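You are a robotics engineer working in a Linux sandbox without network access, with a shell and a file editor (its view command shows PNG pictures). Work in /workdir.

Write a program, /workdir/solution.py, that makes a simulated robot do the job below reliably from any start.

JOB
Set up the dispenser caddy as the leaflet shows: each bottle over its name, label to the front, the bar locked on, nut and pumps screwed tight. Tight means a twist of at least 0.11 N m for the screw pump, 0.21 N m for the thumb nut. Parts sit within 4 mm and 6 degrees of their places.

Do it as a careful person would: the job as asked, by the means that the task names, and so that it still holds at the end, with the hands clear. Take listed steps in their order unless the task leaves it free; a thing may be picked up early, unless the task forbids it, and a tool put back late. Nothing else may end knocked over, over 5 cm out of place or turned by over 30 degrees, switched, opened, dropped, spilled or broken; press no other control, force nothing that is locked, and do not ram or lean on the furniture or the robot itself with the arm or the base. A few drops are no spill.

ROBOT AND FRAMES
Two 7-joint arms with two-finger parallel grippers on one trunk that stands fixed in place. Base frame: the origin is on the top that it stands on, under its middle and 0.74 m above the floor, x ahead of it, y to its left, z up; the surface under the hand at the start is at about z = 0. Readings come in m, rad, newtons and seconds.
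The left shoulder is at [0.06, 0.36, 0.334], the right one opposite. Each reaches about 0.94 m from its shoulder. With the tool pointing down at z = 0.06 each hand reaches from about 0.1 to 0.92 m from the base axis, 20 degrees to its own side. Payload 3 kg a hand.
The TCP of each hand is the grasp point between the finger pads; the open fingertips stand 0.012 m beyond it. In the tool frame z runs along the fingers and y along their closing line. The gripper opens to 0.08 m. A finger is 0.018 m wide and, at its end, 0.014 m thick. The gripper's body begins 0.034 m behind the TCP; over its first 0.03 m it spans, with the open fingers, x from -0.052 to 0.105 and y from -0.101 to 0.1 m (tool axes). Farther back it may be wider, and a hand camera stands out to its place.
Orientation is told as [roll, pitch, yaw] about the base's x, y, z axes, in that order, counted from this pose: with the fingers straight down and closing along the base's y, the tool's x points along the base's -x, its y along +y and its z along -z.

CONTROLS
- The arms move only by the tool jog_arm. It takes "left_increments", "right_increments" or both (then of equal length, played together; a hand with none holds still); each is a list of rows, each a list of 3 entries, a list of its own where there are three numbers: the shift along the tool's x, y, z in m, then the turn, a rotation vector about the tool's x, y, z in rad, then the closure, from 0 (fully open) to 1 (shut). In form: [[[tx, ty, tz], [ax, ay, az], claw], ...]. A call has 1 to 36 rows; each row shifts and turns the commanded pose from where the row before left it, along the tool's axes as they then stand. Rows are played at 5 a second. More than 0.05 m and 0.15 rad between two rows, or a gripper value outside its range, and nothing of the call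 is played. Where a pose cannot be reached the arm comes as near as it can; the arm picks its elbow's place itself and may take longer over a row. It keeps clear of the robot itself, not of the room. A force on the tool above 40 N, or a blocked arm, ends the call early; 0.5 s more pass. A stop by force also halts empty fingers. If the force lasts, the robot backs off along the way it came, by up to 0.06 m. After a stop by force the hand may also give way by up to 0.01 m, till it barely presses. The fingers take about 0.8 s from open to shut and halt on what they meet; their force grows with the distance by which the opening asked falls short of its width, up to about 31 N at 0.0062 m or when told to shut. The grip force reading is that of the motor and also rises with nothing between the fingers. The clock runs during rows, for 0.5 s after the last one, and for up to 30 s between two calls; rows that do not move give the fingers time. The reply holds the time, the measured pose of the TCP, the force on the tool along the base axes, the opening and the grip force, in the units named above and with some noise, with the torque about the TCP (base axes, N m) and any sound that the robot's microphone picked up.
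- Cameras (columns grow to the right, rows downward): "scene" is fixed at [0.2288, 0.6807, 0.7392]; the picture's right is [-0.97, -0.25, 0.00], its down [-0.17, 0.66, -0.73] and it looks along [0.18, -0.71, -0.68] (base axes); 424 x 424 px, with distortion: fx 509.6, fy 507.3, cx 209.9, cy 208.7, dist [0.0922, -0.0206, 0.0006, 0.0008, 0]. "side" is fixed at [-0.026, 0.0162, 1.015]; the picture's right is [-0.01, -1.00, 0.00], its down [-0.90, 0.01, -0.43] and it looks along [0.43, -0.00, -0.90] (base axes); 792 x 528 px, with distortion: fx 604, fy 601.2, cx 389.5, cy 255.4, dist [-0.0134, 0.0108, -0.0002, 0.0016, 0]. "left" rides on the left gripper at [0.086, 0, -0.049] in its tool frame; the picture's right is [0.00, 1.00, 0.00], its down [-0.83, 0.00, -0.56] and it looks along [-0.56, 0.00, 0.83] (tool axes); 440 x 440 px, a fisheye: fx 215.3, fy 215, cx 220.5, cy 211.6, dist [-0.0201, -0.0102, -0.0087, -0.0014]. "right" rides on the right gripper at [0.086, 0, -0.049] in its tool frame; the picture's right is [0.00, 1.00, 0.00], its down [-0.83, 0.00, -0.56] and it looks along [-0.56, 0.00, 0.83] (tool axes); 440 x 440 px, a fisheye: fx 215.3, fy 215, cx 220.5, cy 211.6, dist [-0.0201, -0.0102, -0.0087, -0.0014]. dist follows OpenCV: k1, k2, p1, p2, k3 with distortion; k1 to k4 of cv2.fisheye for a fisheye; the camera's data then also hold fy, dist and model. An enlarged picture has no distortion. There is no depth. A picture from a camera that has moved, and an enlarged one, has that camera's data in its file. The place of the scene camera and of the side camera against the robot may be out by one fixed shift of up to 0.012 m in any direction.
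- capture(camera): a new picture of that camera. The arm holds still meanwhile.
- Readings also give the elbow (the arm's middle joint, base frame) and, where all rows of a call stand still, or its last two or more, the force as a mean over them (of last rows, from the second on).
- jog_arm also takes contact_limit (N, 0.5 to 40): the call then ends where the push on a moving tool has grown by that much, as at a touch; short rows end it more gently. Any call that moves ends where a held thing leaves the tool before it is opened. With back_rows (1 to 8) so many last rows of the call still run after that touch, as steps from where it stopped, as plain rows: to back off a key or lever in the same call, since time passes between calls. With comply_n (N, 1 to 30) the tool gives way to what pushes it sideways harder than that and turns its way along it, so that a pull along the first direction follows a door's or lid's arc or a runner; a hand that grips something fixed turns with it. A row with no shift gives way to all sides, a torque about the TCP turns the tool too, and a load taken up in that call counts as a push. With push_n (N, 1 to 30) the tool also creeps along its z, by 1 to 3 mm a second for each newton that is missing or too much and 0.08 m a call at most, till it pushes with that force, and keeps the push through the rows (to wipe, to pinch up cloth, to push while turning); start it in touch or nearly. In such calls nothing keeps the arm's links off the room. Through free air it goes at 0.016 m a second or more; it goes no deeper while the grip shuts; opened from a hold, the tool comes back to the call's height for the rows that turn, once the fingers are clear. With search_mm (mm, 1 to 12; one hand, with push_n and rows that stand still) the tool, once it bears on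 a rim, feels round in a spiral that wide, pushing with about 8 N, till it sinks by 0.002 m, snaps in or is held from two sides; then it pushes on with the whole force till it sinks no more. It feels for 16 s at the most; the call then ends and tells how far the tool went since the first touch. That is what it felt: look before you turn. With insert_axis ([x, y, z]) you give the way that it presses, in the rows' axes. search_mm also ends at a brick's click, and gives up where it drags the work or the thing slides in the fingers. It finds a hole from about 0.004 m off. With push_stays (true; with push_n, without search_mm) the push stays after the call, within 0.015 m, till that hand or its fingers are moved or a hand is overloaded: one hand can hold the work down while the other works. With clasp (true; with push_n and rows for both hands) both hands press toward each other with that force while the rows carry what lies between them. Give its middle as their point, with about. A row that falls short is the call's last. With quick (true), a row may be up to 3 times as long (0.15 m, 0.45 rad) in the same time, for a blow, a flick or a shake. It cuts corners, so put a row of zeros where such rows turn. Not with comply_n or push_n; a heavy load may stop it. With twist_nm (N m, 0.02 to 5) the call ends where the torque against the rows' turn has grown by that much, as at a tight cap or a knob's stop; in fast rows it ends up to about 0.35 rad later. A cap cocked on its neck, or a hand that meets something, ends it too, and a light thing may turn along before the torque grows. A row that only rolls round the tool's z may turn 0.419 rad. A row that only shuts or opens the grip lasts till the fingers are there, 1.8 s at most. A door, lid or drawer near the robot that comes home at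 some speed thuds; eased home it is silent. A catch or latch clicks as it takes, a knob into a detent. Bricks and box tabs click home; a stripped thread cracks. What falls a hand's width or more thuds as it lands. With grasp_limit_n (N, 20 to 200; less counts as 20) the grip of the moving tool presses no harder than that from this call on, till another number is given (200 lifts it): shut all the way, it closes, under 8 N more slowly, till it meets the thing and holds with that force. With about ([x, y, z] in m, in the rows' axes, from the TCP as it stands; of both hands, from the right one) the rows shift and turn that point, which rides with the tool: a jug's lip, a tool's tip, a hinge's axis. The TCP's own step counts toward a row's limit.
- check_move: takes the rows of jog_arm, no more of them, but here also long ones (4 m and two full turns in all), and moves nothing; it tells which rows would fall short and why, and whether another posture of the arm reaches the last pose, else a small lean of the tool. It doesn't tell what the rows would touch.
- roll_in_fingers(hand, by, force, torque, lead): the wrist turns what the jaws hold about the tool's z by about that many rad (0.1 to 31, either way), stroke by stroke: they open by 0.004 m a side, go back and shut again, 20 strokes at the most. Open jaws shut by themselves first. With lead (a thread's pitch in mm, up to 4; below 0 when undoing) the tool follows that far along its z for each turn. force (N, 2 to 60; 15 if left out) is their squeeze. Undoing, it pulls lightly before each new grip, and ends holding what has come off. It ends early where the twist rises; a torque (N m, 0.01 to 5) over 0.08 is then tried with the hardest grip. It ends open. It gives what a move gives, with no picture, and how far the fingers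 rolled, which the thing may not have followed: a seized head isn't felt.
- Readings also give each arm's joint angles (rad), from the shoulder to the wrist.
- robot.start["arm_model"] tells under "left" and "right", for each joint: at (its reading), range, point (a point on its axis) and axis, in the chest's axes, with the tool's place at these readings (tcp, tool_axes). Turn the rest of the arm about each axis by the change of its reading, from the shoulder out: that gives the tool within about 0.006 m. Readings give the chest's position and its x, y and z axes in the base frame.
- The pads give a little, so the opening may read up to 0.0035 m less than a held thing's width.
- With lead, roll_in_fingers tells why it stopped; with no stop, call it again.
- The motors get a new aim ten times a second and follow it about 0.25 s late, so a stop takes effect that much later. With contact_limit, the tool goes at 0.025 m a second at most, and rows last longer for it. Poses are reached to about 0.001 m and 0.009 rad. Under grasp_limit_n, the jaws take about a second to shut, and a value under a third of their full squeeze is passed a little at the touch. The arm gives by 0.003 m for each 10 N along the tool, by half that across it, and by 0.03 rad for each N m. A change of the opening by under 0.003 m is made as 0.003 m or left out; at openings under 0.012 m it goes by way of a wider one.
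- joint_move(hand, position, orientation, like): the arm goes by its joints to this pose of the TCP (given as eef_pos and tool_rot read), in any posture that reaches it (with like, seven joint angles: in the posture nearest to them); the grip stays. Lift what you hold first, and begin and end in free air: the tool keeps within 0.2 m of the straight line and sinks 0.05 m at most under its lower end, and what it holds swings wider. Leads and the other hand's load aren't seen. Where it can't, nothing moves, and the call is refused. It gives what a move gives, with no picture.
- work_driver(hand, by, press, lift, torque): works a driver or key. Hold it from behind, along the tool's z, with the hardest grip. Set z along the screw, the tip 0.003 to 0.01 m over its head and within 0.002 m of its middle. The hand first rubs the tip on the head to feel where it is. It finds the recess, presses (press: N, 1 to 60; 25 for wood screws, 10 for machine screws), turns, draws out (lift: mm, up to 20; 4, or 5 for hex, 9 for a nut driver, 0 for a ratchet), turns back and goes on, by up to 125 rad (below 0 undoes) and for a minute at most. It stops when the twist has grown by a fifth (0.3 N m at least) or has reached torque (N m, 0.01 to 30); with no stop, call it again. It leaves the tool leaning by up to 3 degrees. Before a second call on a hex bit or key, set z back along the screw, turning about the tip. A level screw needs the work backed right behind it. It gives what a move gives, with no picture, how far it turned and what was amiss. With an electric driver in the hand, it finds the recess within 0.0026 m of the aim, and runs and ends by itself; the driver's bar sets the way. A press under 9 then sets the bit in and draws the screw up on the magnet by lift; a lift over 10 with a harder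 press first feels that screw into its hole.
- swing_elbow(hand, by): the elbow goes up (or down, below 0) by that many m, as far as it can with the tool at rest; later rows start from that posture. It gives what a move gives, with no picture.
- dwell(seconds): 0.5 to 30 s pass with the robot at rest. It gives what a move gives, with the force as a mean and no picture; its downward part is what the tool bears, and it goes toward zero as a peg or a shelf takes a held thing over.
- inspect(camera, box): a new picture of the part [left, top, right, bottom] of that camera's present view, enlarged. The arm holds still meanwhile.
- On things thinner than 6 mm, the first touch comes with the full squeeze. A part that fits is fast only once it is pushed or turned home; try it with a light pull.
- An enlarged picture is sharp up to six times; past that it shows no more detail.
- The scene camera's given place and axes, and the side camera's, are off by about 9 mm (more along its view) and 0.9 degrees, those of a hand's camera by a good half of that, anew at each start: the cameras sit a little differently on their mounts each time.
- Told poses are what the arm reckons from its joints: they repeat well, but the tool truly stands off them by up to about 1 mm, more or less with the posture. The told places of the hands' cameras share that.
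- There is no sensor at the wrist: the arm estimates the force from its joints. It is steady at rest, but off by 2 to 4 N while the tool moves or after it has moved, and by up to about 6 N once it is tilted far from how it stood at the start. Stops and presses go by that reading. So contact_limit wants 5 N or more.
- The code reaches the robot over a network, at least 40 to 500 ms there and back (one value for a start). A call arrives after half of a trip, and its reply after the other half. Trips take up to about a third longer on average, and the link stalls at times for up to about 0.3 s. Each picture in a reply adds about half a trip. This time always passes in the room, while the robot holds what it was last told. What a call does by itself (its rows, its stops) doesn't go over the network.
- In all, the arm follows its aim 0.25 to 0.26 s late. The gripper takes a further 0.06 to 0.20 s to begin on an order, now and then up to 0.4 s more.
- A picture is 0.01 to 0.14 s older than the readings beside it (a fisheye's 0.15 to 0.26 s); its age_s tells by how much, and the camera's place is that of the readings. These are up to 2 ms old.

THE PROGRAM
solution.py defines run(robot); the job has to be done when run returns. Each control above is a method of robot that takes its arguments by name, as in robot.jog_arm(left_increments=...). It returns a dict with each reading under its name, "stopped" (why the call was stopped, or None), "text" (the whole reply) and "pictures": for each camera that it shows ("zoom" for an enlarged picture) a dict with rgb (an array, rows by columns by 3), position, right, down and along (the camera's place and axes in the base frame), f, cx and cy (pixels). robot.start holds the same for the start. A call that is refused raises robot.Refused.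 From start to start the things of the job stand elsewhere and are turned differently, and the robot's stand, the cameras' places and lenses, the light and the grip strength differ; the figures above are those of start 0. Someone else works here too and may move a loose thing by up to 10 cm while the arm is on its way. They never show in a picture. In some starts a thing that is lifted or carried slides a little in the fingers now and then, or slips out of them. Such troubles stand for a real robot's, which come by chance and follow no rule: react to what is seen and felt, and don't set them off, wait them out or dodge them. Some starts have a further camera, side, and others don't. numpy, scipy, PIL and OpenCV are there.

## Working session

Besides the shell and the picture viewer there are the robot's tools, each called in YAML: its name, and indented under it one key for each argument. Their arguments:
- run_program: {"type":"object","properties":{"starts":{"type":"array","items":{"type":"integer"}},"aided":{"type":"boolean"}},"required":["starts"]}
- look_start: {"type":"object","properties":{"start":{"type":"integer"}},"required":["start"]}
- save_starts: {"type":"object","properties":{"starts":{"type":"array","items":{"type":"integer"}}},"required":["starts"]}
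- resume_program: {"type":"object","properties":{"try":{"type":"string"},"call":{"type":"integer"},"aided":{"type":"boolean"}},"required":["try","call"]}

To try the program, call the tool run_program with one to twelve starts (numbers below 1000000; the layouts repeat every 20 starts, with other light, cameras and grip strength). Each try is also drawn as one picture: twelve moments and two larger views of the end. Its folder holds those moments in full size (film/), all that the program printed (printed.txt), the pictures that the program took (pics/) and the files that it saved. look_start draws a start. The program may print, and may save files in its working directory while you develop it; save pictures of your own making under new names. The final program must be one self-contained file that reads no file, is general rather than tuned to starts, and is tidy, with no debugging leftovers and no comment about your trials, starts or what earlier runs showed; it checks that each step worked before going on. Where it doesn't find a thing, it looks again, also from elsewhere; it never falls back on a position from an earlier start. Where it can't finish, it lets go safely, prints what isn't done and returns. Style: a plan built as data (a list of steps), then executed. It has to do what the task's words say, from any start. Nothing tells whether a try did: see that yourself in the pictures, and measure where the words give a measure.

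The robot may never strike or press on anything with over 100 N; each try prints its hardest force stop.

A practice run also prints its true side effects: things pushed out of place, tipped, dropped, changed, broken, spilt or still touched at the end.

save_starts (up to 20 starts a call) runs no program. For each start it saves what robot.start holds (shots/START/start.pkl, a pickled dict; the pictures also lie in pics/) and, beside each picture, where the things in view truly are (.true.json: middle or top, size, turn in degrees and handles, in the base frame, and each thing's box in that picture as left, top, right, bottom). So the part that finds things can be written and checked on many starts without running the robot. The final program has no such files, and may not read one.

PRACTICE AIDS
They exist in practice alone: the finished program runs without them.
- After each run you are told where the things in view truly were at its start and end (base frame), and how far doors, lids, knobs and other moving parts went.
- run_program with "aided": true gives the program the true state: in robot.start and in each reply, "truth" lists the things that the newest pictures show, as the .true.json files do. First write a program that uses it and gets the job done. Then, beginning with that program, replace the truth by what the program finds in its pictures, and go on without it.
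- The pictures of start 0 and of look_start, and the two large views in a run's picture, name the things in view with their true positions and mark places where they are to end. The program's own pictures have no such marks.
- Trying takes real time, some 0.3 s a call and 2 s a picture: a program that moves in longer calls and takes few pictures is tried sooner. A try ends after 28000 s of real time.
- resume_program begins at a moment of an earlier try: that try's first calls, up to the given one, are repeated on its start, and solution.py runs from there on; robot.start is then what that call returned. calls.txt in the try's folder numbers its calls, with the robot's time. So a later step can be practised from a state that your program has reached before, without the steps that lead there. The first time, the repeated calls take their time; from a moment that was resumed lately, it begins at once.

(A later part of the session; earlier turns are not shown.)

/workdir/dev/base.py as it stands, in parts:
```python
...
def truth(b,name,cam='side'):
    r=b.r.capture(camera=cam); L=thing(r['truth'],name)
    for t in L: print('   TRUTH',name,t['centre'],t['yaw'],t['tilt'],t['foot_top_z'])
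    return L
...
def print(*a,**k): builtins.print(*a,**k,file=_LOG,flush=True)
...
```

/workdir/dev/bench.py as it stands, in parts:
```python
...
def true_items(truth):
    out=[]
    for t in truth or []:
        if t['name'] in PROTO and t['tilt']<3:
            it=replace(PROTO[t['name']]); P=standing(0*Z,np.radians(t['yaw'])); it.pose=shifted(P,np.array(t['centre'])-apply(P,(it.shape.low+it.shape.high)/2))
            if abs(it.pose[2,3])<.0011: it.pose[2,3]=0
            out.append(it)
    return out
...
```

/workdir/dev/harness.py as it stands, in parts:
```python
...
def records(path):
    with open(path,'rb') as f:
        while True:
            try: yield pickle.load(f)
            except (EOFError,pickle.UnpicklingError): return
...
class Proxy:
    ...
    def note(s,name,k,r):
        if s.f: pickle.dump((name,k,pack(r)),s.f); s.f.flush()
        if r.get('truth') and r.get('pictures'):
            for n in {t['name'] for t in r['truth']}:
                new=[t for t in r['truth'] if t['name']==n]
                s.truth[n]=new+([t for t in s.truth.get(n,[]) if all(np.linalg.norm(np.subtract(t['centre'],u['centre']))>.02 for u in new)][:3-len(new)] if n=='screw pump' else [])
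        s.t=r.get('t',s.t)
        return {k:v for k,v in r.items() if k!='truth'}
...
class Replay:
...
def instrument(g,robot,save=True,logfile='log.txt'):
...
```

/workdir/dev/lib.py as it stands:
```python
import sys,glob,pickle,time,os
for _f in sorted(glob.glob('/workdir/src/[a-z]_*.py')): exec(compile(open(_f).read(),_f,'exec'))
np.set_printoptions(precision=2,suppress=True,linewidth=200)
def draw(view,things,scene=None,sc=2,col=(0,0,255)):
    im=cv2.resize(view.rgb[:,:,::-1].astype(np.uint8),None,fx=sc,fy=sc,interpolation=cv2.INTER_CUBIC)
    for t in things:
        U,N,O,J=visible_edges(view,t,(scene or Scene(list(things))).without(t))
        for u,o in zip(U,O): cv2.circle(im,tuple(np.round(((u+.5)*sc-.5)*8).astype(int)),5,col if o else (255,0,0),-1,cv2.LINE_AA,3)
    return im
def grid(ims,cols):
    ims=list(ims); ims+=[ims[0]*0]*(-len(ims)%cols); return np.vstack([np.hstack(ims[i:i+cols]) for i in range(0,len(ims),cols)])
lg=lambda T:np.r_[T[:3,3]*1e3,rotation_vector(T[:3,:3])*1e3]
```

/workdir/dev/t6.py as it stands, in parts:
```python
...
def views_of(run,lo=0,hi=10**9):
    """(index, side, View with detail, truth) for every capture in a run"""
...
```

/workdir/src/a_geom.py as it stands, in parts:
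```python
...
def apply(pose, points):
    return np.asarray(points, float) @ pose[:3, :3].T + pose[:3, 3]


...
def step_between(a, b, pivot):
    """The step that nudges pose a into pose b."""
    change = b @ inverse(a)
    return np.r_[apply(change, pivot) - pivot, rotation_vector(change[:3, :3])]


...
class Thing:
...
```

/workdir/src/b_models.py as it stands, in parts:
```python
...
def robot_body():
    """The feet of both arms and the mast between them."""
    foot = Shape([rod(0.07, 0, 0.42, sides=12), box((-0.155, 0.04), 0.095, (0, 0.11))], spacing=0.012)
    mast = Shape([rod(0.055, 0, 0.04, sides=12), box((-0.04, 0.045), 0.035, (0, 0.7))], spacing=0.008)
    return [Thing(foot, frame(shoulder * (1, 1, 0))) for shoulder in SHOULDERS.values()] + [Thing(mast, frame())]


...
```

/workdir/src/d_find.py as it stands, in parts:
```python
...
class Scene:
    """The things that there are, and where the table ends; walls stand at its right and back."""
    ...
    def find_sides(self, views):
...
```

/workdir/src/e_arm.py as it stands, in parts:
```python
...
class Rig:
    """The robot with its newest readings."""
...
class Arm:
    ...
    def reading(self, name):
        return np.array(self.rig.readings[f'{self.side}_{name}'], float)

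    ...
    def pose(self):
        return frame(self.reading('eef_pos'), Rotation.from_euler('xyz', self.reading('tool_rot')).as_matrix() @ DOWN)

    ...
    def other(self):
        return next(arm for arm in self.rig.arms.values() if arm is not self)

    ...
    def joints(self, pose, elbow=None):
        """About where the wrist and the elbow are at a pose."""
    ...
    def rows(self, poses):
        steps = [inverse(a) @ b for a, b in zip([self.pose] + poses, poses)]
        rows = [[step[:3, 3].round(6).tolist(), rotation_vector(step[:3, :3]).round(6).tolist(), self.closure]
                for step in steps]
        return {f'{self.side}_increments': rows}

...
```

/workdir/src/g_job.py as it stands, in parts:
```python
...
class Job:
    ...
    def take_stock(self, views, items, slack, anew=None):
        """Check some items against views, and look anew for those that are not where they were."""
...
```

View /workdir/runs/028_start10/film.png

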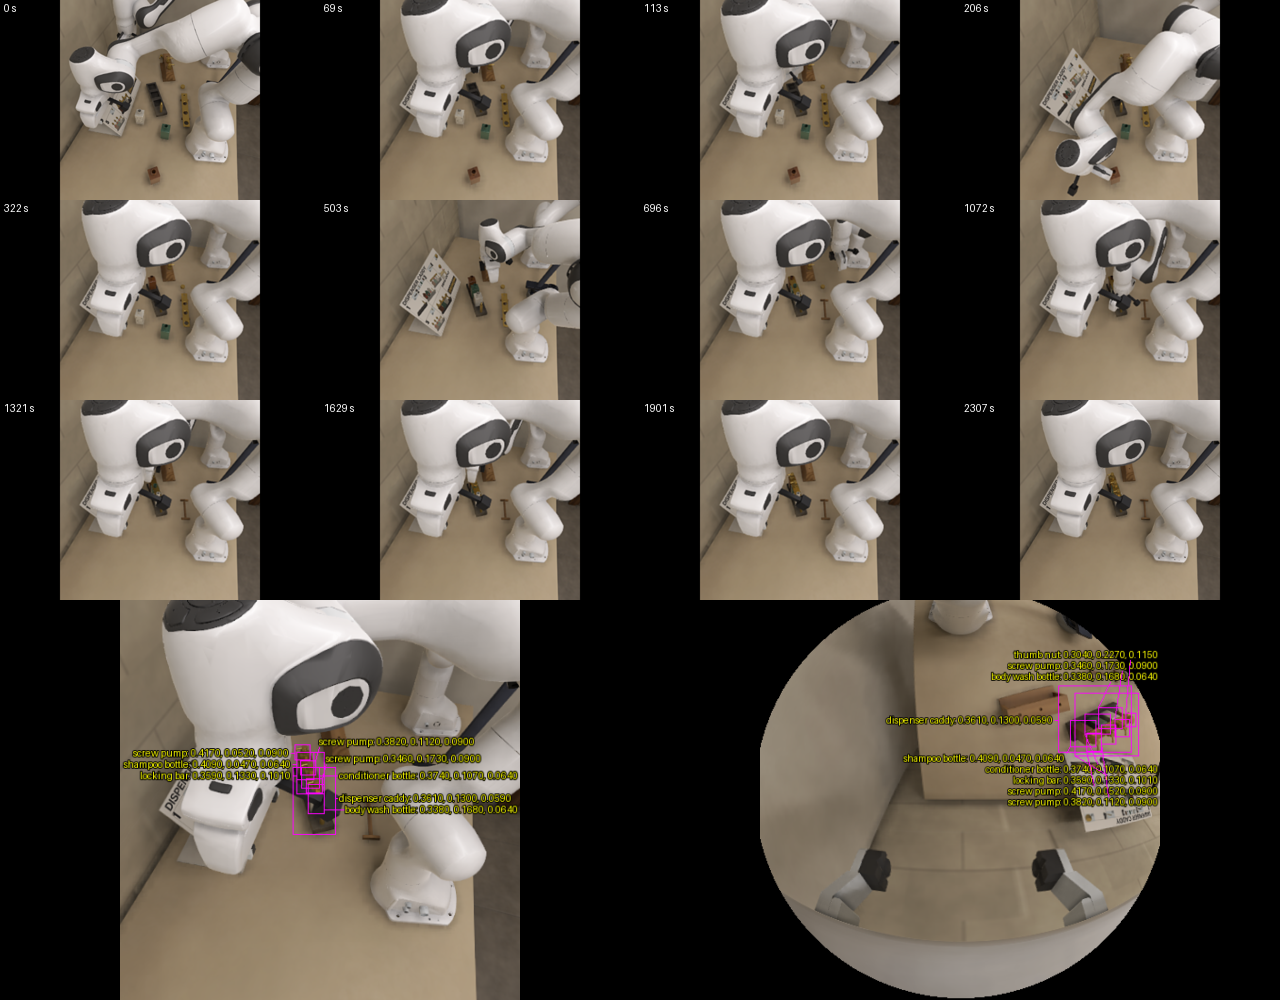

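```bash
cd /workdir/runs; grep -h "calibrate" 028_*/log.txt | cut -c1-150; for s in 3 18 10; do echo "== $s"; awk '/done: lay the bar/{f=1} f{print} /done: screw the nut/{exit}' 028_start$s/log.txt | grep -v "locate\|SET\|PICK\|refit nut.*T[1-9]\|CONTACT" | cut -c1-250 | tail -n +6; done
```

```text
[  54   107  127] calibrate 0.7 [-0.2  1.8  2. ] [ 8.1 -1.9 -1.2] [361.1 131.7   0. ] y121 t0.0 err[-0.9  0.7  0. ] dy0 T0
[  91   164  166] calibrate 1.1 [-0.6 -2.2 -2.5] [7.8 2.1 3.1] [361.3 131.3   0. ] y121 t0.0 err[-0.7  0.3  0. ] dy0 T0
[  52   106  131] calibrate 3.37 [-0.2 -1.6  6. ] [0.3 7.2 1. ] [398.4   2.8   0. ] y-119 t0.0 err[-1.6 -1.2 -0. ] dy1 T0
[ 104   196  195] calibrate 0.59 [-0.2 -1.   7.1] [0.9 9.1 0.5] [399.2   3.8   0. ] y-119 t0.0 err[-0.8 -0.2 -0. ] dy1 T0
[ 143   261  240] calibrate 0.89 [ 5.  -0.4 -4.2] [ 9.   5.8 -0.5] [400.8   4.7   0. ] y-120 t0.0 err[ 0.8  0.7 -0. ] dy0 T0
[  56    95  124] calibrate 1.01 [0.1 2.1 7.9] [7.8 7.5 1.1] [418.1  17.    0. ] y-105 t0.0 err[-0.9  1.   0. ] dy-0 T0
[  95   146  157] calibrate 1.22 [-1.6 -7.3 -4.1] [-4.5  3.8  1.2] [419.   16.3   0. ] y-105 t0.0 err[0.  0.3 0. ] dy-0 T0
[  57    89  129] calibrate 0.66 [ 1.9  1.6 -5.1] [ 4.7 -6.1  9.9] [432.1  64.6   0. ] y-101 t0.0 err[ 0.1 -0.4  0. ] dy-0 T0
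[  96   133  160] calibrate 0.93 [-2.3 -3.6 -1.5] [11.9 10.3  2. ] [431.4  64.7   0. ] y-101 t0.0 err[-0.6 -0.3  0. ] dy-0 T0
[  53    84  116] calibrate 0.79 [ 4.   7.5 -0.6] [10.   9.3  3.6] [403.6 119.8  -0. ] y-76 t0.0 err[-0.4 -0.2 -0. ] dy1 T0
[  91   132  148] calibrate 0.9 [10.4  0.2  3.6] [-0.6  1.8 -1.1] [404.7 120.1  -0. ] y-77 t0.0 err[ 0.7  0.1 -0. ] dy0 T0
[  56    88  122] calibrate 2.27 [ 1.8 -6.8  3.2] [9.1 1.8 2.9] [369.1 -23.3   0. ] y-118 t0.0 err[-0.9 -1.3  0. ] dy0 T0
[ 108   157  172] calibrate 0.78 [ 0.6 -7.3  5.1] [6.1 8.5 3.4] [369.6 -22.3   0. ] y-118 t0.0 err[-0.4 -0.3  0. ] dy0 T0
[ 147   212  211] calibrate 0.84 [-2.3  1.3  5.2] [ 1.7 -0.4  0.1] [371.1 -22.6   0. ] y-118 t0.0 err[ 1.1 -0.6  0. ] dy0 T0
== 3
[ 388   560  607]  refit caddy s0.4 m0.46 o0.65 d [-0.1 -0.5  0. ] [0.  0.  0.1] [405.3 117.7  -0. ] y-77 t0.0 err[ 1.3 -2.3  1. ] dy0 T0
[ 395   568  620]  refit caddy s0.4 m0.48 o0.61 d [-0.1 -0.7  0. ] [0.  0.  0.2] [405.3 117.6  -0. ] y-77 t0.0 err[ 1.3 -2.4  1. ] dy0 T0
[ 403   577  634]  refit caddy s0.4 m0.48 o0.70 d [-0.1 -0.1  0. ] [ 0.  0. -0.] [405.3 118.2  -0. ] y-77 t0.0 err[ 1.3 -1.8  1. ] dy0 T0
[ 410   586  646]  refit caddy s0.4 m0.48 o0.67 d [ 0.  -0.3  0. ] [0.  0.  0.1] [405.4 118.   -0. ] y-77 t0.0 err[ 1.4 -2.   1. ] dy0 T0
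[ 417   595  659]  refit caddy s0.4 m0.46 o0.67 d [0. 0. 0.] [ 0.  0. -0.] [405.4 118.3  -0. ] y-77 t0.0 err[ 1.4 -1.7  1. ] dy0 T0
[ 439   621  683] TURN nut left 2.6 {}
[ 445   631  689]  refit caddy s0.5 m0.68 o0.84 d [-0.3 -0.3  0. ] [0. 0. 0.] [404.8 120.   -0. ] y-77 t0.0 err[ 0.8 -0.   1. ] dy0 T0
[ 445   631  689]  refit nut s0.2 m0.95 o0.60 d [0.  0.1 0.6] [0. 0. 0.] [430.7  11.1 111.3] y7 t0.0 err[ 0.7  0.1 -0.2] dy-150 T0
[ 450   643  784]    > roll_in_fingers l [0.4298, 0.0117, 0.1223] [-1.1, -0.2, -0.1] fingers rolled: 17.977 | strokes: 7
[ 454   715  854]    > roll_in_fingers l [0.4258, 0.0095, 0.1195] [0.6, 0.1, 0.3] fingers rolled: 17.977 | strokes: 7
[ 458   789  889]    > roll_in_fingers l [0.4256, 0.0107, 0.1195] [-1.2, -0.5, -1.6] fingers rolled: 1.047 | strokes: 4 | stopped: the twist at the wrist rose to the torque asked for
[ 462   819  902]    > roll_in_fingers l [0.426, 0.0101, 0.1203] [-0.7, -0.6, -0.6] fingers rolled: 0.803 | strokes: 1
[ 466   831  929]    > roll_in_fingers l [0.4258, 0.0098, 0.1199] [-1.2, -0.5, -1.5] fingers rolled: 1.466 | strokes: 3 | stopped: the twist at the wrist rose to the torque asked for
[ 470   854  942]    > roll_in_fingers l [0.4258, 0.0102, 0.1202] [-1.6, -0.1, -0.8] fingers rolled: 0.803 | strokes: 1
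[ 474   866  993]    > roll_in_fingers l [0.4261, 0.0101, 0.12] [-1.2, 0.6, -1.6] fingers rolled: 2.862 | strokes: 5 | stopped: the twist at the wrist rose to the torque asked for
[ 480   915  998]  refit caddy s0.5 m0.71 o0.72 d [-2.4 -0.3  0. ] [ 0.   0.  -1.5] [402.3 119.7  -0. ] y-78 t0.0 err[ 0.3 -0.3  1. ] dy-0 T0
[ 480   915  999]  refit nut s0.3 m0.92 o0.63 d [ 0.5 -0.3 -1.1] [0. 0. 0.] [425.9   9.7 104.4] y-144 t0.0 err[-0.1 -0.3 -0.1] dy73 T0
[ 480   915  999] ## trouble: the nut is not tight on the bar
[ 509   950 1024] ## trouble: there is no room to turn the nut
[ 538   985 1050] TURN nut right 2.6 {}
[ 544   992 1053]  refit caddy s0.3 m0.58 o0.79 d [0.2 0.1 0. ] [ 0.  0. -0.] [401.9 119.2  -0. ] y-78 t0.0 err[-0.1 -0.8  1. ] dy-0 T0
[ 544   992 1053]  refit nut s0.0 m0.97 o0.61 d [0.2 0.2 0.1] [0. 0. 0.] [425.2   9.8 103.2] y-138 t0.0 err[-0.8 -0.2 -1.3] dy79 T0
[ 551  1006 1083]    > roll_in_fingers r [0.4258, 0.0089, 0.1176] [0.1, 0.6, -1.0] fingers rolled: 0.0 | strokes: 2 | stopped: the twist at the wrist rose to the torque asked for
[ 555  1022 1099]    > roll_in_fingers r [0.4254, 0.0087, 0.1173] [0.8, -0.1, -1.2] fingers rolled: 0.017 | strokes: 2 | stopped: the twist at the wrist rose to the torque asked for
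[ 561  1042 1104]  refit caddy s0.6 m0.71 o0.71 d [-0.4 -0.5  0. ] [ 0.   0.  -0.6] [401.5 118.7  -0. ] y-79 t0.0 err[-1.5 -1.3  1. ] dy0 T0
[ 561  1042 1104]  refit nut s0.3 m0.95 o0.66 d [-0.3 -0.1 -0.4] [0. 0. 0.] [423.3   8.8 103.6] y72 t0.0 err[-0.7 -1.2 -0.9] dy-69 T0
[ 561  1042 1104] ## done: screw the nut tight
== 18
[ 396   630  642]  refit caddy s0.4 m0.66 o0.80 d [-0.2 -0.1  0. ] [ 0.  0. -0.] [418.9  16.7   0. ] y-105 t0.0 err[-0.1  0.7  1. ] dy-0 T0
[ 404   641  658]  refit caddy s0.4 m0.68 o0.79 d [ 0. -0.  0.] [ 0.   0.  -0.1] [418.9  16.7   0. ] y-105 t0.0 err[-0.1  0.7  1. ] dy-0 T0
[ 412   652  670]  refit caddy s0.4 m0.66 o0.80 d [-0.  0.  0.] [ 0.   0.  -0.1] [418.9  16.7   0. ] y-105 t0.0 err[-0.1  0.7  1. ] dy-0 T0
[ 420   662  682]  refit caddy s0.4 m0.66 o0.79 d [0.2 0.2 0. ] [ 0.   0.  -0.1] [419.   16.9   0. ] y-105 t0.0 err[0.  0.9 1. ] dy-0 T0
[ 428   672  696]  refit caddy s0.4 m0.67 o0.80 d [-0.   0.1  0. ] [ 0.   0.  -0.1] [418.8  16.8   0. ] y-105 t0.0 err[-0.2  0.8  1. ] dy-0 T0
[ 436   682  708]  refit caddy s0.4 m0.68 o0.81 d [-0.   0.1  0. ] [ 0.   0.  -0.1] [418.8  16.8   0. ] y-105 t0.0 err[-0.2  0.8  1. ] dy-0 T0
[ 444   692  721]  refit caddy s0.4 m0.66 o0.81 d [ 0.1 -0.1  0. ] [0. 0. 0.] [418.9  16.6   0. ] y-105 t0.0 err[-0.1  0.6  1. ] dy-0 T0
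[ 465   722  746] TURN nut right 2.6 {}
[ 471   734  752]  refit caddy s0.3 m0.62 o0.75 d [ 0.1 -0.   0. ] [0.  0.  0.1] [418.9  17.1   0. ] y-106 t0.0 err[-0.1  1.1  1. ] dy-1 T0
[ 471   734  752]  refit nut s0.3 m0.98 o0.59 d [-0.3 -0.6  0.1] [0. 0. 0.] [388.6 -91.4 110.7] y-104 t0.0 err[-1.4  0.6 -0.8] dy-119 T0
[ 478   750  832]    > roll_in_fingers r [0.3891, -0.0914, 0.1212] [1.7, 1.0, 1.6] fingers rolled: 16.581 | strokes: 6
[ 482   817  898]    > roll_in_fingers r [0.3888, -0.0918, 0.1179] [2.6, 1.1, -1.2] fingers rolled: 16.406 | strokes: 6
[ 486   884  940]    > roll_in_fingers r [0.3953, -0.0928, 0.1174] [2.5, 0.1, -2.0] fingers rolled: 2.653 | strokes: 3 | stopped: the twist at the wrist rose to the torque asked for
[ 490   920  957]    > roll_in_fingers r [0.3975, -0.0963, 0.1182] [1.9, -0.6, -1.8] fingers rolled: 0.0 | strokes: 0 | stopped: the jaws are shut, and hold nothing
[ 493   927  963]    > roll_in_fingers r [0.3975, -0.0963, 0.1181] [1.4, 0.1, -1.8] fingers rolled: 0.0 | strokes: 0 | stopped: the jaws are shut, and hold nothing
[ 496   933  967]    > roll_in_fingers r [0.3976, -0.0963, 0.1179] [1.4, 0.3, -2.0] fingers rolled: 0.0 | strokes: 0 | stopped: the jaws are shut, and hold nothing
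[ 499   940  972]    > roll_in_fingers r [0.3976, -0.0963, 0.1178] [1.5, 0.3, -2.1] fingers rolled: 0.0 | strokes: 0 | stopped: the jaws are shut, and hold nothing
[ 505   951  978]  refit caddy s0.5 m0.71 o0.66 d [-10.6 -11.8   0. ] [ 0.   0.  -4.1] [408.3   5.3   0. ] y-110 t0.0 err[0.3 1.3 1. ] dy-1 T0
[ 505   951  978] ## trouble: the caddy is not where it was
[ 535   998 1008] ## trouble: there is no room to turn the nut
[ 564  1041 1039] TURN nut right 2.6 {}
[ 570  1054 1045]  refit caddy s0.3 m0.62 o0.73 d [ 0.1 -0.2  0. ] [ 0.  0. -0.] [408.2   4.9   0. ] y-109 t0.0 err[0.2 0.9 1. ] dy-0 T0
[ 570  1054 1045]  refit nut s0.2 m0.96 o0.53 d [-0.3 -0.1  0.3] [0. 0. 0.] [ 370.6 -100.9  103.4] y104 t0.0 err[-1.4  1.1 -1.1] dy100 T0
[ 577  1069 1077]    > roll_in_fingers r [0.3722, -0.1038, 0.1176] [0.9, 1.6, -0.9] fingers rolled: 0.017 | strokes: 2 | stopped: the twist at the wrist rose to the torque asked for
[ 581  1085 1096]    > roll_in_fingers r [0.3722, -0.1037, 0.1171] [2.8, -0.1, 0.3] fingers rolled: 0.017 | strokes: 2 | stopped: the twist at the wrist rose to the torque asked for
[ 587  1105 1101]  refit caddy s0.5 m0.69 o0.77 d [-1.6 -1.2  0. ] [ 0.   0.  -1.9] [406.6   3.7   0. ] y-111 t0.0 err[-0.4  0.7  1. ] dy-0 T0
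[ 587  1105 1101]  refit nut s0.2 m0.94 o0.66 d [-0.1 -0.2  0.2] [0. 0. 0.] [ 365.8 -100.9  104.2] y-47 t0.0 err[-1.2  1.1 -0.3] dy-40 T0
[ 587  1105 1101] ## done: screw the nut tight
== 10
[ 440   788  742] TURN nut right 2.6 {}
[ 447   798  748]  refit caddy s0.5 m0.68 o0.73 d [0.4 0.5 0. ] [0.  0.  0.2] [362.2 131.8   0. ] y121 t0.0 err[1.2 0.8 1. ] dy0 T0
[ 447   798  748]  refit nut s0.4 m0.93 o0.63 d [-0.1  0.2  0.8] [0. 0. 0.] [303.7 227.6 111.5] y116 t0.0 err[-0.3  0.6 -0. ] dy-117 T0
[ 454   815  828]    > roll_in_fingers r [0.3041, 0.227, 0.1226] [1.0, 0.3, -0.5] fingers rolled: 15.708 | strokes: 6
[ 457   885  900]    > roll_in_fingers r [0.3036, 0.227, 0.1197] [1.5, -0.9, -0.6] fingers rolled: 16.93 | strokes: 6
[ 461   954  947]    > roll_in_fingers r [0.3037, 0.2267, 0.1193] [0.2, 0.1, 0.5] fingers rolled: 2.339 | strokes: 4 | stopped: the twist at the wrist rose to the torque asked for
[ 465   995  969]    > roll_in_fingers r [0.3037, 0.2266, 0.1195] [0.4, -0.7, 1.0] fingers rolled: 0.803 | strokes: 2
[ 469  1016 1008]    > roll_in_fingers r [0.3043, 0.2264, 0.1192] [2.0, -0.4, -0.3] fingers rolled: 1.047 | strokes: 4 | stopped: the twist at the wrist rose to the torque asked for
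[ 473  1056 1030]    > roll_in_fingers r [0.3039, 0.2268, 0.1192] [1.1, 0.4, 0.2] fingers rolled: 0.803 | strokes: 2
[ 477  1077 1045]    > roll_in_fingers r [0.3041, 0.2268, 0.1181] [0.8, 1.4, -1.1] fingers rolled: 0.0 | strokes: 2 | stopped: the twist at the wrist rose to the torque asked for
[ 483  1098 1051]  refit caddy s0.5 m0.70 o0.77 d [-0.7 -0.7  0. ] [0. 0. 0.] [361.5 131.1   0. ] y121 t0.0 err[0.5 0.1 1. ] dy0 T0
[ 483  1098 1051]  refit nut s0.2 m0.93 o0.53 d [-0.1  0.2  0. ] [0. 0. 0.] [302.9 226.9 104. ] y-33 t0.0 err[-1.1 -0.1 -0.5] dy107 T0
[ 483  1098 1051] ## trouble: the nut is not tight on the bar
[ 519  1161 1090] TURN nut right 2.6 {}
[ 526  1171 1096]  refit caddy s0.5 m0.71 o0.77 d [ 0.3 -0.   0. ] [0.  0.  0.1] [361.7 131.1   0. ] y122 t0.0 err[0.7 0.1 1. ] dy1 T0
[ 526  1171 1096]  refit nut s0.4 m0.94 o0.60 d [ 0.3  0.5 -0.1] [0. 0. 0.] [303.4 227.  103.2] y-23 t0.0 err[-0.6  0.  -1.3] dy117 T0
[ 533  1189 1141]    > roll_in_fingers r [0.303, 0.2267, 0.1171] [1.4, 1.2, 1.3] fingers rolled: 0.035 | strokes: 2 | stopped: the twist at the wrist rose to the torque asked for
[ 537  1222 1163]    > roll_in_fingers r [0.3021, 0.2268, 0.1171] [2.9, -0.4, 1.1] fingers rolled: 0.175 | strokes: 2 | stopped: the twist at the wrist rose to the torque asked for
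[ 543  1243 1169]  refit caddy s0.4 m0.64 o0.71 d [-1.3 -0.8  0. ] [ 0.  0. -1.] [360.4 130.4   0. ] y121 t0.0 err[-0.6  0.4  1. ] dy1 T0
[ 543  1243 1169]  refit nut s0.2 m0.95 o0.64 d [-0.   0.3 -0.1] [0. 0. 0.] [303.5 227.1 103.9] y-172 t0.0 err[-0.5  0.1 -0.6] dy-29 T0
[ 543  1243 1169] ## done: screw the nut tight
```

```bash
cd /workdir/dev && cat > tq.py <<'E'
import sys,harness,numpy as np
for run in sys.argv[1:]:
    R=list(harness.records('/workdir/runs/'+run+'/calls.pkl')); print(run); out=[]
    for i,(n,k,r) in enumerate(R):
        if n=='jog_arm' and 'refused' not in r:
            s='left' if 'left_increments' in k else 'right'; rows=k[s+'_increments']; turn=sum(x[1][2] for x in rows)
            if rows[0][2]==1 and turn>.4 and sum(np.linalg.norm(x[0]) for x in rows)<.006 and i+2<len(R):
                T=[R[j][2].get(s+'_wrist_torque',[0,0,9])[2] for j in (i-1,i,i+1,i+2)]
                print(' ',i,s[0],f'{turn:.2f}',np.round(T,3),[R[j][0][:3] for j in (i-1,i+1,i+2)],r[s+'_finger_force'],R[i-1][2].get(s+'_gripper_width'),r[s+'_gripper_width'],r[s+'_contact_force'])
E
python3 tq.py 028_start2 028_start10 | cut -c1-170; python3 - <<'E'
import sys; sys.path.insert(0,'/workdir/dev')
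import harness
R=list(harness.records('/workdir/runs/028_start2/calls.pkl'))
for n,k,r in R[::-1]:
    t=[t for t in r.get('truth') or [] if t['name'] in('thumb nut',)]
    if t: print(t); break
print([r['text'] for n,k,r in R if n=='roll_in_fingers'][-1][:900])
E
```

```text
028_start2
  447 l 2.60 [ 0.11 -0.01  0.07  0.06] ['dwe', 'rol', 'jog'] 17.5 0.0296 0.0296 [4.9, -0.7, -0.9]
  540 r 3.14 [-0.08  0.02 -0.14 -0.15] ['dwe', 'jog', 'dwe'] 20.8 0.0292 0.0292 [-2.3, -0.9, -0.3]
  564 l 3.14 [-0.1  -0.01 -0.04 -0.04] ['dwe', 'jog', 'dwe'] 20.5 0.0296 0.0292 [1.8, -0.3, -0.3]
  583 l 3.14 [ 0.22 -0.07 -0.02 -0.03] ['dwe', 'jog', 'dwe'] 20.4 0.0292 0.0292 [2.5, -0.1, 0.3]
  604 l 3.14 [ 0.09  0.09 -0.1  -0.11] ['dwe', 'jog', 'dwe'] 20.5 0.0296 0.0296 [2.0, -0.6, -0.9]
  625 l 0.60 [-0.01  0.27  0.04  0.04] ['dwe', 'jog', 'dwe'] 20.4 0.0296 0.0296 [0.6, 0.9, 0.3]
  704 r 3.14 [ 0.05 -0.03 -0.04 -0.04] ['dwe', 'jog', 'dwe'] 20.9 0.0296 0.0296 [-2.9, 0.0, 0.3]
  725 r 3.14 [-0.07 -0.12 -0.19 -0.19] ['dwe', 'jog', 'dwe'] 20.6 0.0292 0.0292 [-0.9, -1.1, 0.6]
  744 r 3.14 [ 0.01 -0.03 -0.11 -0.11] ['dwe', 'jog', 'dwe'] 20.7 0.0292 0.0292 [-4.1, -1.0, 0.0]
  765 r 3.14 [-0.14 -0.04 -0.18 -0.22] ['dwe', 'jog', 'dwe'] 21.2 0.0292 0.0292 [-3.3, -0.4, 0.3]
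  786 r 0.60 [-0.1   0.09  0.03  0.01] ['dwe', 'jog', 'dwe'] 19.9 0.0296 0.0296 [-0.8, -0.5, 0.3]
  910 r 3.14 [-0.03  0.05 -0.09 -0.08] ['dwe', 'jog', 'dwe'] 20.8 0.0292 0.0292 [-3.9, 0.3, 0.7]
  931 r 3.14 [-0.02 -0.07 -0.13 -0.12] ['dwe', 'jog', 'dwe'] 20.4 0.0292 0.0292 [-6.2, -0.1, 1.7]
  952 r 3.14 [-0.02  0.16  0.03  0.05] ['dwe', 'jog', 'dwe'] 19.8 0.0296 0.0296 [-3.4, 0.0, -1.0]
  973 r 3.14 [-0.2  -0.07 -0.23 -0.23] ['dwe', 'jog', 'dwe'] 17.5 0.0296 0.0296 [-3.7, -0.7, -0.3]
  994 r 0.60 [-0.01  0.   -0.19 -0.18] ['dwe', 'jog', 'dwe'] 20.2 0.0296 0.0296 [-2.1, 0.4, 0.5]
028_start10
  453 r 2.60 [-0.03  0.   -0.09 -0.09] ['dwe', 'rol', 'jog'] 18.4 0.0297 0.0297 [2.4, -2.6, 0.4]
  532 r 2.60 [-0.16  0.03 -0.09 -0.09] ['dwe', 'rol', 'jog'] 16.3 0.0299 0.0298 [-0.5, 1.2, -1.0]
  610 r 3.14 [-0.07 -0.04 -0.09 -0.09] ['dwe', 'jog', 'dwe'] 17.2 0.0296 0.0295 [0.3, -0.7, -1.1]
  631 r 3.14 [ 0.   -0.07 -0.06 -0.06] ['dwe', 'jog', 'dwe'] 17.0 0.0295 0.0295 [-0.4, 1.1, -1.3]
  652 r 3.14 [-0.04 -0.1  -0.01 -0.01] ['dwe', 'jog', 'dwe'] 16.7 0.0295 0.0295 [2.0, 0.9, 0.7]
  673 r 3.14 [ 0.02  0.1  -0.02 -0.02] ['dwe', 'jog', 'dwe'] 16.7 0.0295 0.0295 [2.4, -0.4, -1.5]
  694 r 0.60 [-0.1   0.19  0.01  0.01] ['dwe', 'jog', 'dwe'] 17.1 0.0295 0.0296 [2.0, -0.3, 0.0]
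  773 l 3.14 [-0.1   0.01  0.04  0.03] ['dwe', 'jog', 'dwe'] 17.0 0.0295 0.0295 [3.0, 3.4, -0.4]
  793 l 3.14 [-0.22 -0.05 -0.05 -0.05] ['dwe', 'jog', 'dwe'] 16.7 0.0295 0.0295 [3.3, 0.8, -0.6]
  813 l 3.14 [-0.2  -0.07 -0.13 -0.14] ['dwe', 'jog', 'dwe'] 17.9 0.0295 0.0295 [1.5, -1.5, -0.2]
  833 l 3.14 [-0.04  0.09  0.01  0.01] ['dwe', 'jog', 'dwe'] 16.7 0.0295 0.0295 [1.7, -1.0, -0.8]
  853 l 0.60 [-0.11 -0.04 -0.19 -0.19] ['dwe', 'jog', 'dwe'] 16.9 0.0295 0.0295 [1.9, -0.9, 0.6]
  993 l 3.14 [-0.07 -0.2  -0.15 -0.15] ['dwe', 'jog', 'dwe'] 16.7 0.0295 0.0295 [4.3, 2.3, 0.1]
  1014 l 3.14 [-0.08 -0.08 -0.09 -0.09] ['dwe', 'jog', 'dwe'] 17.2 0.0295 0.0295 [1.4, -0.9, 0.3]
  1035 l 3.14 [-0.16 -0.02  0.03  0.01] ['dwe', 'jog', 'dwe'] 17.2 0.0295 0.0295 [4.5, -4.0, -4.0]
  1056 l 3.14 [-0.12  0.08 -0.02 -0.01] ['dwe', 'jog', 'dwe'] 16.6 0.0295 0.0294 [1.3, -0.2, 0.6]
  1077 l 0.65 [-0.06  0.05 -0.06 -0.06] ['dwe', 'jog', 'dwe'] 16.4 0.0295 0.0295 [0.4, -1.1, 0.3]
[{'name': 'thumb nut', 'centre': [0.408, -0.045, 0.115], 'size': [0.03, 0.03, 0.021], 'yaw': 73.0, 'tilt': 0, 'foot_top_z': [0.104, 0.125]}]
t: 837.7
left_eef_pos: [0.4084, -0.045, 0.1174]
left_tool_rot: [0.0, 0.007, 3.046]
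left_contact_force: [-0.4, 2.3, -1.2]
left_mean force: [-0.34, 2.35, -1.22]
left_wrist_torque: [-0.2, -0.1, 0.02]
left_gripper_width: 0.0456
left_finger_force: 0.1
left_joint angles: [0.068, 0.442, 0.766, 2.258, -0.543, 0.621, -1.998]
left_elbow: [0.244, 0.29, 0.5938]
right_eef_pos: [0.3601, -0.3591, 0.5599]
right_tool_rot: [0.0, 0.0, 0.002]
right_contact_force: [0.0, 0.9, -1.4]
right_mean force: [-0.01, 0.87, -1.36]
right_wrist_torque: [-0.05, -0.16, -0.11]
right_gripper_width: 0.0796
right_finger_force: 0.0
right_joint angles: [-0.003, -0.744, 0.003, 2.15, 0.002, 1.735, -0.002]
right_elbow: [-0.0929, -0.3591, 0.6219]
chest position: [-0.0001, 0.0001, 0.334]
chest axes: [[1.0, 0.0, 0.0], [0.0, 1.0, 0.0], [0.0, 0.0, 1.0]]
fingers rolled: 0.0
strokes: 2
stopped: the twist at the wrist rose to the torque ask
```

```bash
cd /workdir/runs && awk '/trouble: the nut is not/{f=1} f{print} /TURN nut right/{if(f)exit}' 028_start3/log.txt | cut -c1-170; echo; grep -B12 -A12 "trouble: the left arm" 028_start9/log.txt | cut -c1-200
```

```text
[ 480   915  999] ## trouble: the nut is not tight on the bar
[ 509   950 1024]  locate nut v2 s0.2 m0.95 o0.59 sc2 [424.5  10.  102.2] y-45 t0.0 err[-1.5  0.  -2.3] dy172 T0
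[ 509   950 1024] ## trouble: there is no room to turn the nut
[ 536   985 1049]  locate nut v2 s0.1 m0.93 o0.63 sc2 [425.4  10.5 103. ] y-78 t3.8 err[-0.7 -0.2 -1.5] dy139 T0
[ 538   985 1050] TURN nut right 2.6 {}

[ 354   534  528]  refit bar s0.9 m0.96 o0.90 d [-0.4 -0.1  0. ] [ 0.   0.  -0.2] [170.8 -71.4  12. ] y-61 t0.0 err[-0.2 -0.4 -0. ] dy0 T0
[ 366   549  541]  refit bar s1.0 m0.97 o0.88 d [-0.  -0.3 -0.6] [-0.1  0.   0.2] [313.6   2.2 147.3] y-118 t0.2 err[-0.4  0.2 -0.7] dy0 T0
[ 366   549  541]  refit caddy s0.6 m0.74 o0.86 d [ 0.6 -0.6  0. ] [0.  0.  0.4] [369.3 -22.7   0. ] y-117 t0.0 err[-0.7 -0.7  1. ] dy1 T0
[ 370   555  548]  refit bar s0.9 m0.97 o0.85 d [ 0.3  0.2 -0.2] [-0.1  0.   0. ] [368.7 -25.6 129.9] y-117 t0.0 err[-0.3 -0.6 -1.1] dy-0 T0
[ 374   559  560]    > jog_arm r [0.3664, -0.0283, 0.1147] [-0.6, -0.3, 1.6] stopped in row 31 (right hand): CONTACT
[ 374   566  560] SET bar True z 2.3 on caddy
[ 389   583  574]  locate bar v2 s0.9 m0.95 o0.81 sc131 [367.8 -24.2  98. ] y-117 t0.0 err[-0.2 -0.2  0. ] dy-0 T0
[ 389   583  574] ## done: lay the bar over the necks and the stud
[ 400   594  583]  locate nut v2 s0.8 m0.84 o0.70 sc10 [ 162.3 -229.4    0. ] y-60 t0.0 err[ 1.3 -0.4 -0.5] dy52 T0
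[ 405   602  590] PICK nut left spot[-4.1  2.4 22.7] z[ 0.43 -0.25 -0.87] x[-0.75  0.43 -0.5 ] out [ 0.  0. 30.]
[ 414   615  597]  refit nut s0.9 m0.88 o0.51 d [ 0.2 -0.6  0. ] [0. 0. 0.] [ 162.5 -230.     0. ] y-60 t0.0 err[ 1.5 -1.  -0.5] dy52 T0
[ 422   626  607]    > jog_arm l [0.1625, -0.2257, 0.0525] [-1.2, 0.8, -1.0] stops so far: 1 | stopped in row 1 (left hand): the arm was blocked (arm near the other arm); the commanded pose is now the
[ 422   627  607] ## trouble: the left arm was stopped: stopped in row 1 (left hand): the arm was blocked (arm near the other arm); the commanded pose is now the measured one
[ 423   627  612]    > jog_arm l [0.1629, -0.2255, 0.1029] [0.8, 1.0, -0.9] stops so far: 2 | stopped in row 12 (left hand): the arm was blocked (arm near the other arm); the commanded pose is now the
[ 424   631  614]    > jog_arm l [0.2224, -0.2255, 0.1309] [-0.5, 1.1, -0.5] stops so far: 2
[ 425   632  614] REFUSED joint_move it found no way there; nothing moved
[ 426   632  618]    > jog_arm l [0.2231, -0.2254, 0.1295] [0.4, 1.7, -2.0] stops so far: 2
[ 427   635  618] REFUSED joint_move it found no way there; nothing moved
[ 428   635  625]    > jog_arm l [0.4099, -0.0882, 0.1986] [-0.9, 1.1, -1.4] stops so far: 2
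[ 429   640  627]    > joint_move l [0.49, 0.1628, 0.2713] [-0.4, 0.2, -1.2] stops so far: 2
[ 430   642  629]    > joint_move l [0.3996, 0.4197, 0.3598] [0.5, 1.2, -0.8] stops so far: 2
[ 431   643  630]    > dwell r [0.36, -0.3601, 0.5597] [1.3, -1.5, -1.7] stops so far: 2
[ 433   645  635]    > joint_move l [0.3999, 0.1306, 0.3599] [-0.8, 1.1, -1.0] stops so far: 2
[ 434   647  636]    > dwell r [0.36, -0.36, 0.5597] [1.2, -1.3, -1.6] stops so far: 2
[ 436   649  640]    > joint_move l [0.4372, 0.369, 0.4452] [-1.0, 2.0, -0.8] stops so far: 2
```

```bash
cd /workdir/dev && cat > /tmp/t.py <<'E'
import sys; sys.path.insert(0,'/workdir/dev')
from bench import *
import glob
for run in sorted(glob.glob('/workdir/runs/02[678]_*')):
    R=list(harness.records(run+'/calls.pkl'))
    class Rb: start=R[0][2]
    rig=Rig(Rb); best=(9,)
    for i,(n,k,r) in enumerate(R):
        if 'refused' in r: print(run[-10:],i,'refused',np.round(k['position'],3)); continue
        rig.readings.update(r)
        for a in rig.arms.values():
            w,e=a.joints(a.pose,a.reading('elbow')); pts=np.array([w,apply(a.pose,-.2*Z),apply(a.pose,-.13*Z),apply(a.pose,-.06*Z),apply(a.pose,(0,.08,-.06)),apply(a.pose,(0,-.08,-.06)),apply(a.pose,(.086,0,-.06)),a.pose[:3,3]])
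            o=a.other.shoulder; d=np.linalg.norm(pts-np.c_[np.tile(o[:2],(len(pts),1)),np.minimum(pts[:,2],.334)],axis=1)
            if 'near the other' in str(r.get('text')) and n!='check_move' and d.min()<.3: print(run[-10:],i,a.side,'BLOCK',(d*1e3).round(),a.reading('joint angles'))
            elif d.min()<best[0]: best=(d.min(),i,a.side,(d*1e3).round())
    print(run[-10:],best[1:])
E
OMP_NUM_THREADS=1 python3 /tmp/t.py
```

```text
Traceback (most recent call last):
  File "/tmp/t.py", line 5, in <module>
    R=list(harness.records(run+'/calls.pkl'))
  File "/workdir/dev/harness.py", line 10, in records
    with open(path,'rb') as f:
         ~~~~^^^^^^^^^^^
FileNotFoundError: [Errno 2] No such file or directory: '/workdir/runs/026_start10/calls.pkl'
```

```bash
cd /workdir/dev && cat > t15.py <<'E'
"""calibration diagnosis: t15.py RUN first last"""
import sys; sys.path.insert(0,'/workdir/dev')
import t6
from bench import *
run='/workdir/runs/'+sys.argv[1]; V,M=views_of(run,0,int(sys.argv[2])); g=vars(t6)
P=harness.instrument(g,harness.Replay(run+'/calls.pkl',0),False,None); job=g['Job'](P)
for v in V: P.note('x',{},dict(truth=v.truth,pictures={'a':1}))
job.scene.find_sides(V[:4]); job.take_stock(V[:4],[job.leaflet,job.caddy],0)
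close=V[4:9]; tr=true_items(P.truth['dispenser caddy'])[0]
fits=[]
g['hook'](g['Evidence'],'settle',lambda r,ev,p,pl:(fits.append(r.pose),print('  view',ev.views[0].i,f's{r.support:.2f} m{r.match:.2f} o{r.outline:.2f}',step_between(tr.pose,r.pose,tr.middle)*1e3)))
g['calibrate'](M['right'],job.caddy,close,Scene(robot_body()+[job.leaflet]))
E_=M['right'].error; ims=[cv2.resize(draw(v.detail,[Thing(tr.shape,p)],sc=1),(400,400),interpolation=cv2.INTER_AREA) for v,p in zip(close,fits[-5:])]
cv2.imwrite('v/a.png',grid(ims,3))
E
OMP_NUM_THREADS=1 python3 t15.py 028_start9 56 | cut -c1-170; OMP_NUM_THREADS=1 python3 t15.py 028_start13 52 | cut -c1-170
```

```text
[   0     0    1] table 0.666 -0.662 0.78
[   0     0    5]  locate leaflet v4 s0.7 m0.88 o0.60 sc735 [601.   26.3   0. ] y-92 t0.0 err[ 0.   3.3 -0.5] dy0 T0
[   0     0   10]  locate caddy v4 s0.6 m0.73 o0.73 sc208 [368.5 -20.7   0. ] y-118 t0.0 err[-1.5  1.3  0. ] dy-0 T0
  view 27 s0.27 m0.61 o0.48 [-0.36 -0.5   0.    0.    0.    7.82]
  view 34 s0.61 m0.69 o0.54 [-7.19  5.82  0.    0.    0.   10.93]
  view 41 s0.70 m0.79 o0.52 [-4.88 -0.64  0.    0.    0.    5.54]
  view 48 s0.73 m0.81 o0.61 [5.06 0.24 0.   0.   0.   7.6 ]
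  view 55 s0.55 m0.65 o0.60 [-9.29  3.53  0.    0.    0.   25.6 ]
  view 27 s0.41 m0.69 o0.76 [  0.41  -3.66   3.75 -33.27 -16.02  -5.91]
  view 34 s0.55 m0.66 o0.67 [-1.83 -0.54  3.27 10.25 27.11  9.46]
  view 41 s0.71 m0.78 o0.81 [ -2.69   0.41   5.43 -14.44  13.96  17.17]
  view 48 s0.70 m0.80 o0.87 [ 1.21 -0.29  8.55 -0.71 -8.28  7.16]
  view 55 s0.52 m0.64 o0.69 [ -3.69   0.55   3.59 -12.42  26.13  17.13]
  view 27 s0.40 m0.68 o0.83 [-2.24 -1.22  2.55 -2.02 -3.99  8.52]
  view 34 s0.52 m0.65 o0.87 [ 0.9  -3.39  5.18 -4.51 -9.5  -0.83]
  view 41 s0.71 m0.79 o0.83 [-0.06  0.09  2.21  4.15  1.15  1.38]
  view 48 s0.70 m0.80 o0.87 [-1.39 -1.61  4.33 -9.79 -1.63  4.43]
  view 55 s0.51 m0.64 o0.70 [-0.8  -1.59  1.87 -4.96  1.19  8.24]
[   0     0   14] calibrate 2.27 [ 1.8 -6.8  3.2] [9.1 1.8 2.9] [369.1 -23.3   0. ] y-118 t0.0 err[-0.9 -1.3  0. ] dy0 T0
[   0     0    1] table 0.694 -0.614 0.78
[   0     0    5]  locate leaflet v4 s0.7 m0.90 o0.64 sc715 [621.5 113.9   0. ] y-88 t0.0 err[ 2.5 -1.1 -0.5] dy0 T0
[   0     0   10]  locate caddy v4 s0.5 m0.71 o0.69 sc181 [403.2  -2.1   0. ] y-120 t0.0 err[ 3.2 -6.1 -0. ] dy-0 T0
  view 23 s0.64 m0.76 o0.61 [-0.41 -1.38 -0.    0.    0.    2.4 ]
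  view 30 s0.53 m0.71 o0.66 [-3.93 -2.52 -0.    0.    0.    8.47]
  view 37 s0.44 m0.70 o0.65 [-3.56 -6.18 -0.    0.    0.   17.11]
  view 44 s0.74 m0.80 o0.68 [-2.34  2.68 -0.    0.    0.   23.06]
  view 51 s0.70 m0.80 o0.57 [-0.05 -6.05 -0.    0.    0.   15.02]
  view 23 s0.60 m0.74 o0.77 [-3.25 -3.    3.88  1.69 -6.17  7.11]
  view 30 s0.56 m0.72 o0.69 [-0.44 -3.29  2.61  1.5   6.42 11.4 ]
  view 37 s0.42 m0.68 o0.76 [ -3.73   0.69   3.62 -20.81  -4.72   5.55]
  view 44 s0.70 m0.78 o0.73 [ -0.09  -1.45   5.22  12.66 -10.62   8.42]
  view 51 s0.72 m0.81 o0.63 [ -0.66  -2.48   0.8   27.61 -18.78  20.86]
  view 23 s0.58 m0.73 o0.83 [-1.99 -2.75  1.85 -5.69 -0.38  8.51]
  view 30 s0.52 m0.70 o0.69 [-1.99 -2.69 -0.42 -0.36 -0.85  6.11]
  view 37 s0.40 m0.67 o0.88 [-3.31 -0.16  2.51  0.89  2.17 11.3 ]
  view 44 s0.70 m0.78 o0.83 [-0.37  0.94  0.99 -1.01 -5.41 12.62]
  view 51 s0.65 m0.77 o0.71 [-2.77 -1.54  2.64 -6.19 -0.07 11.27]
[   0     0   13] calibrate 3.37 [-0.2 -1.6  6. ] [0.3 7.2 1. ] [398.4   2.8   0. ] y-119 t0.0 err[-1.6 -1.2 -0. ] dy1 T0
```

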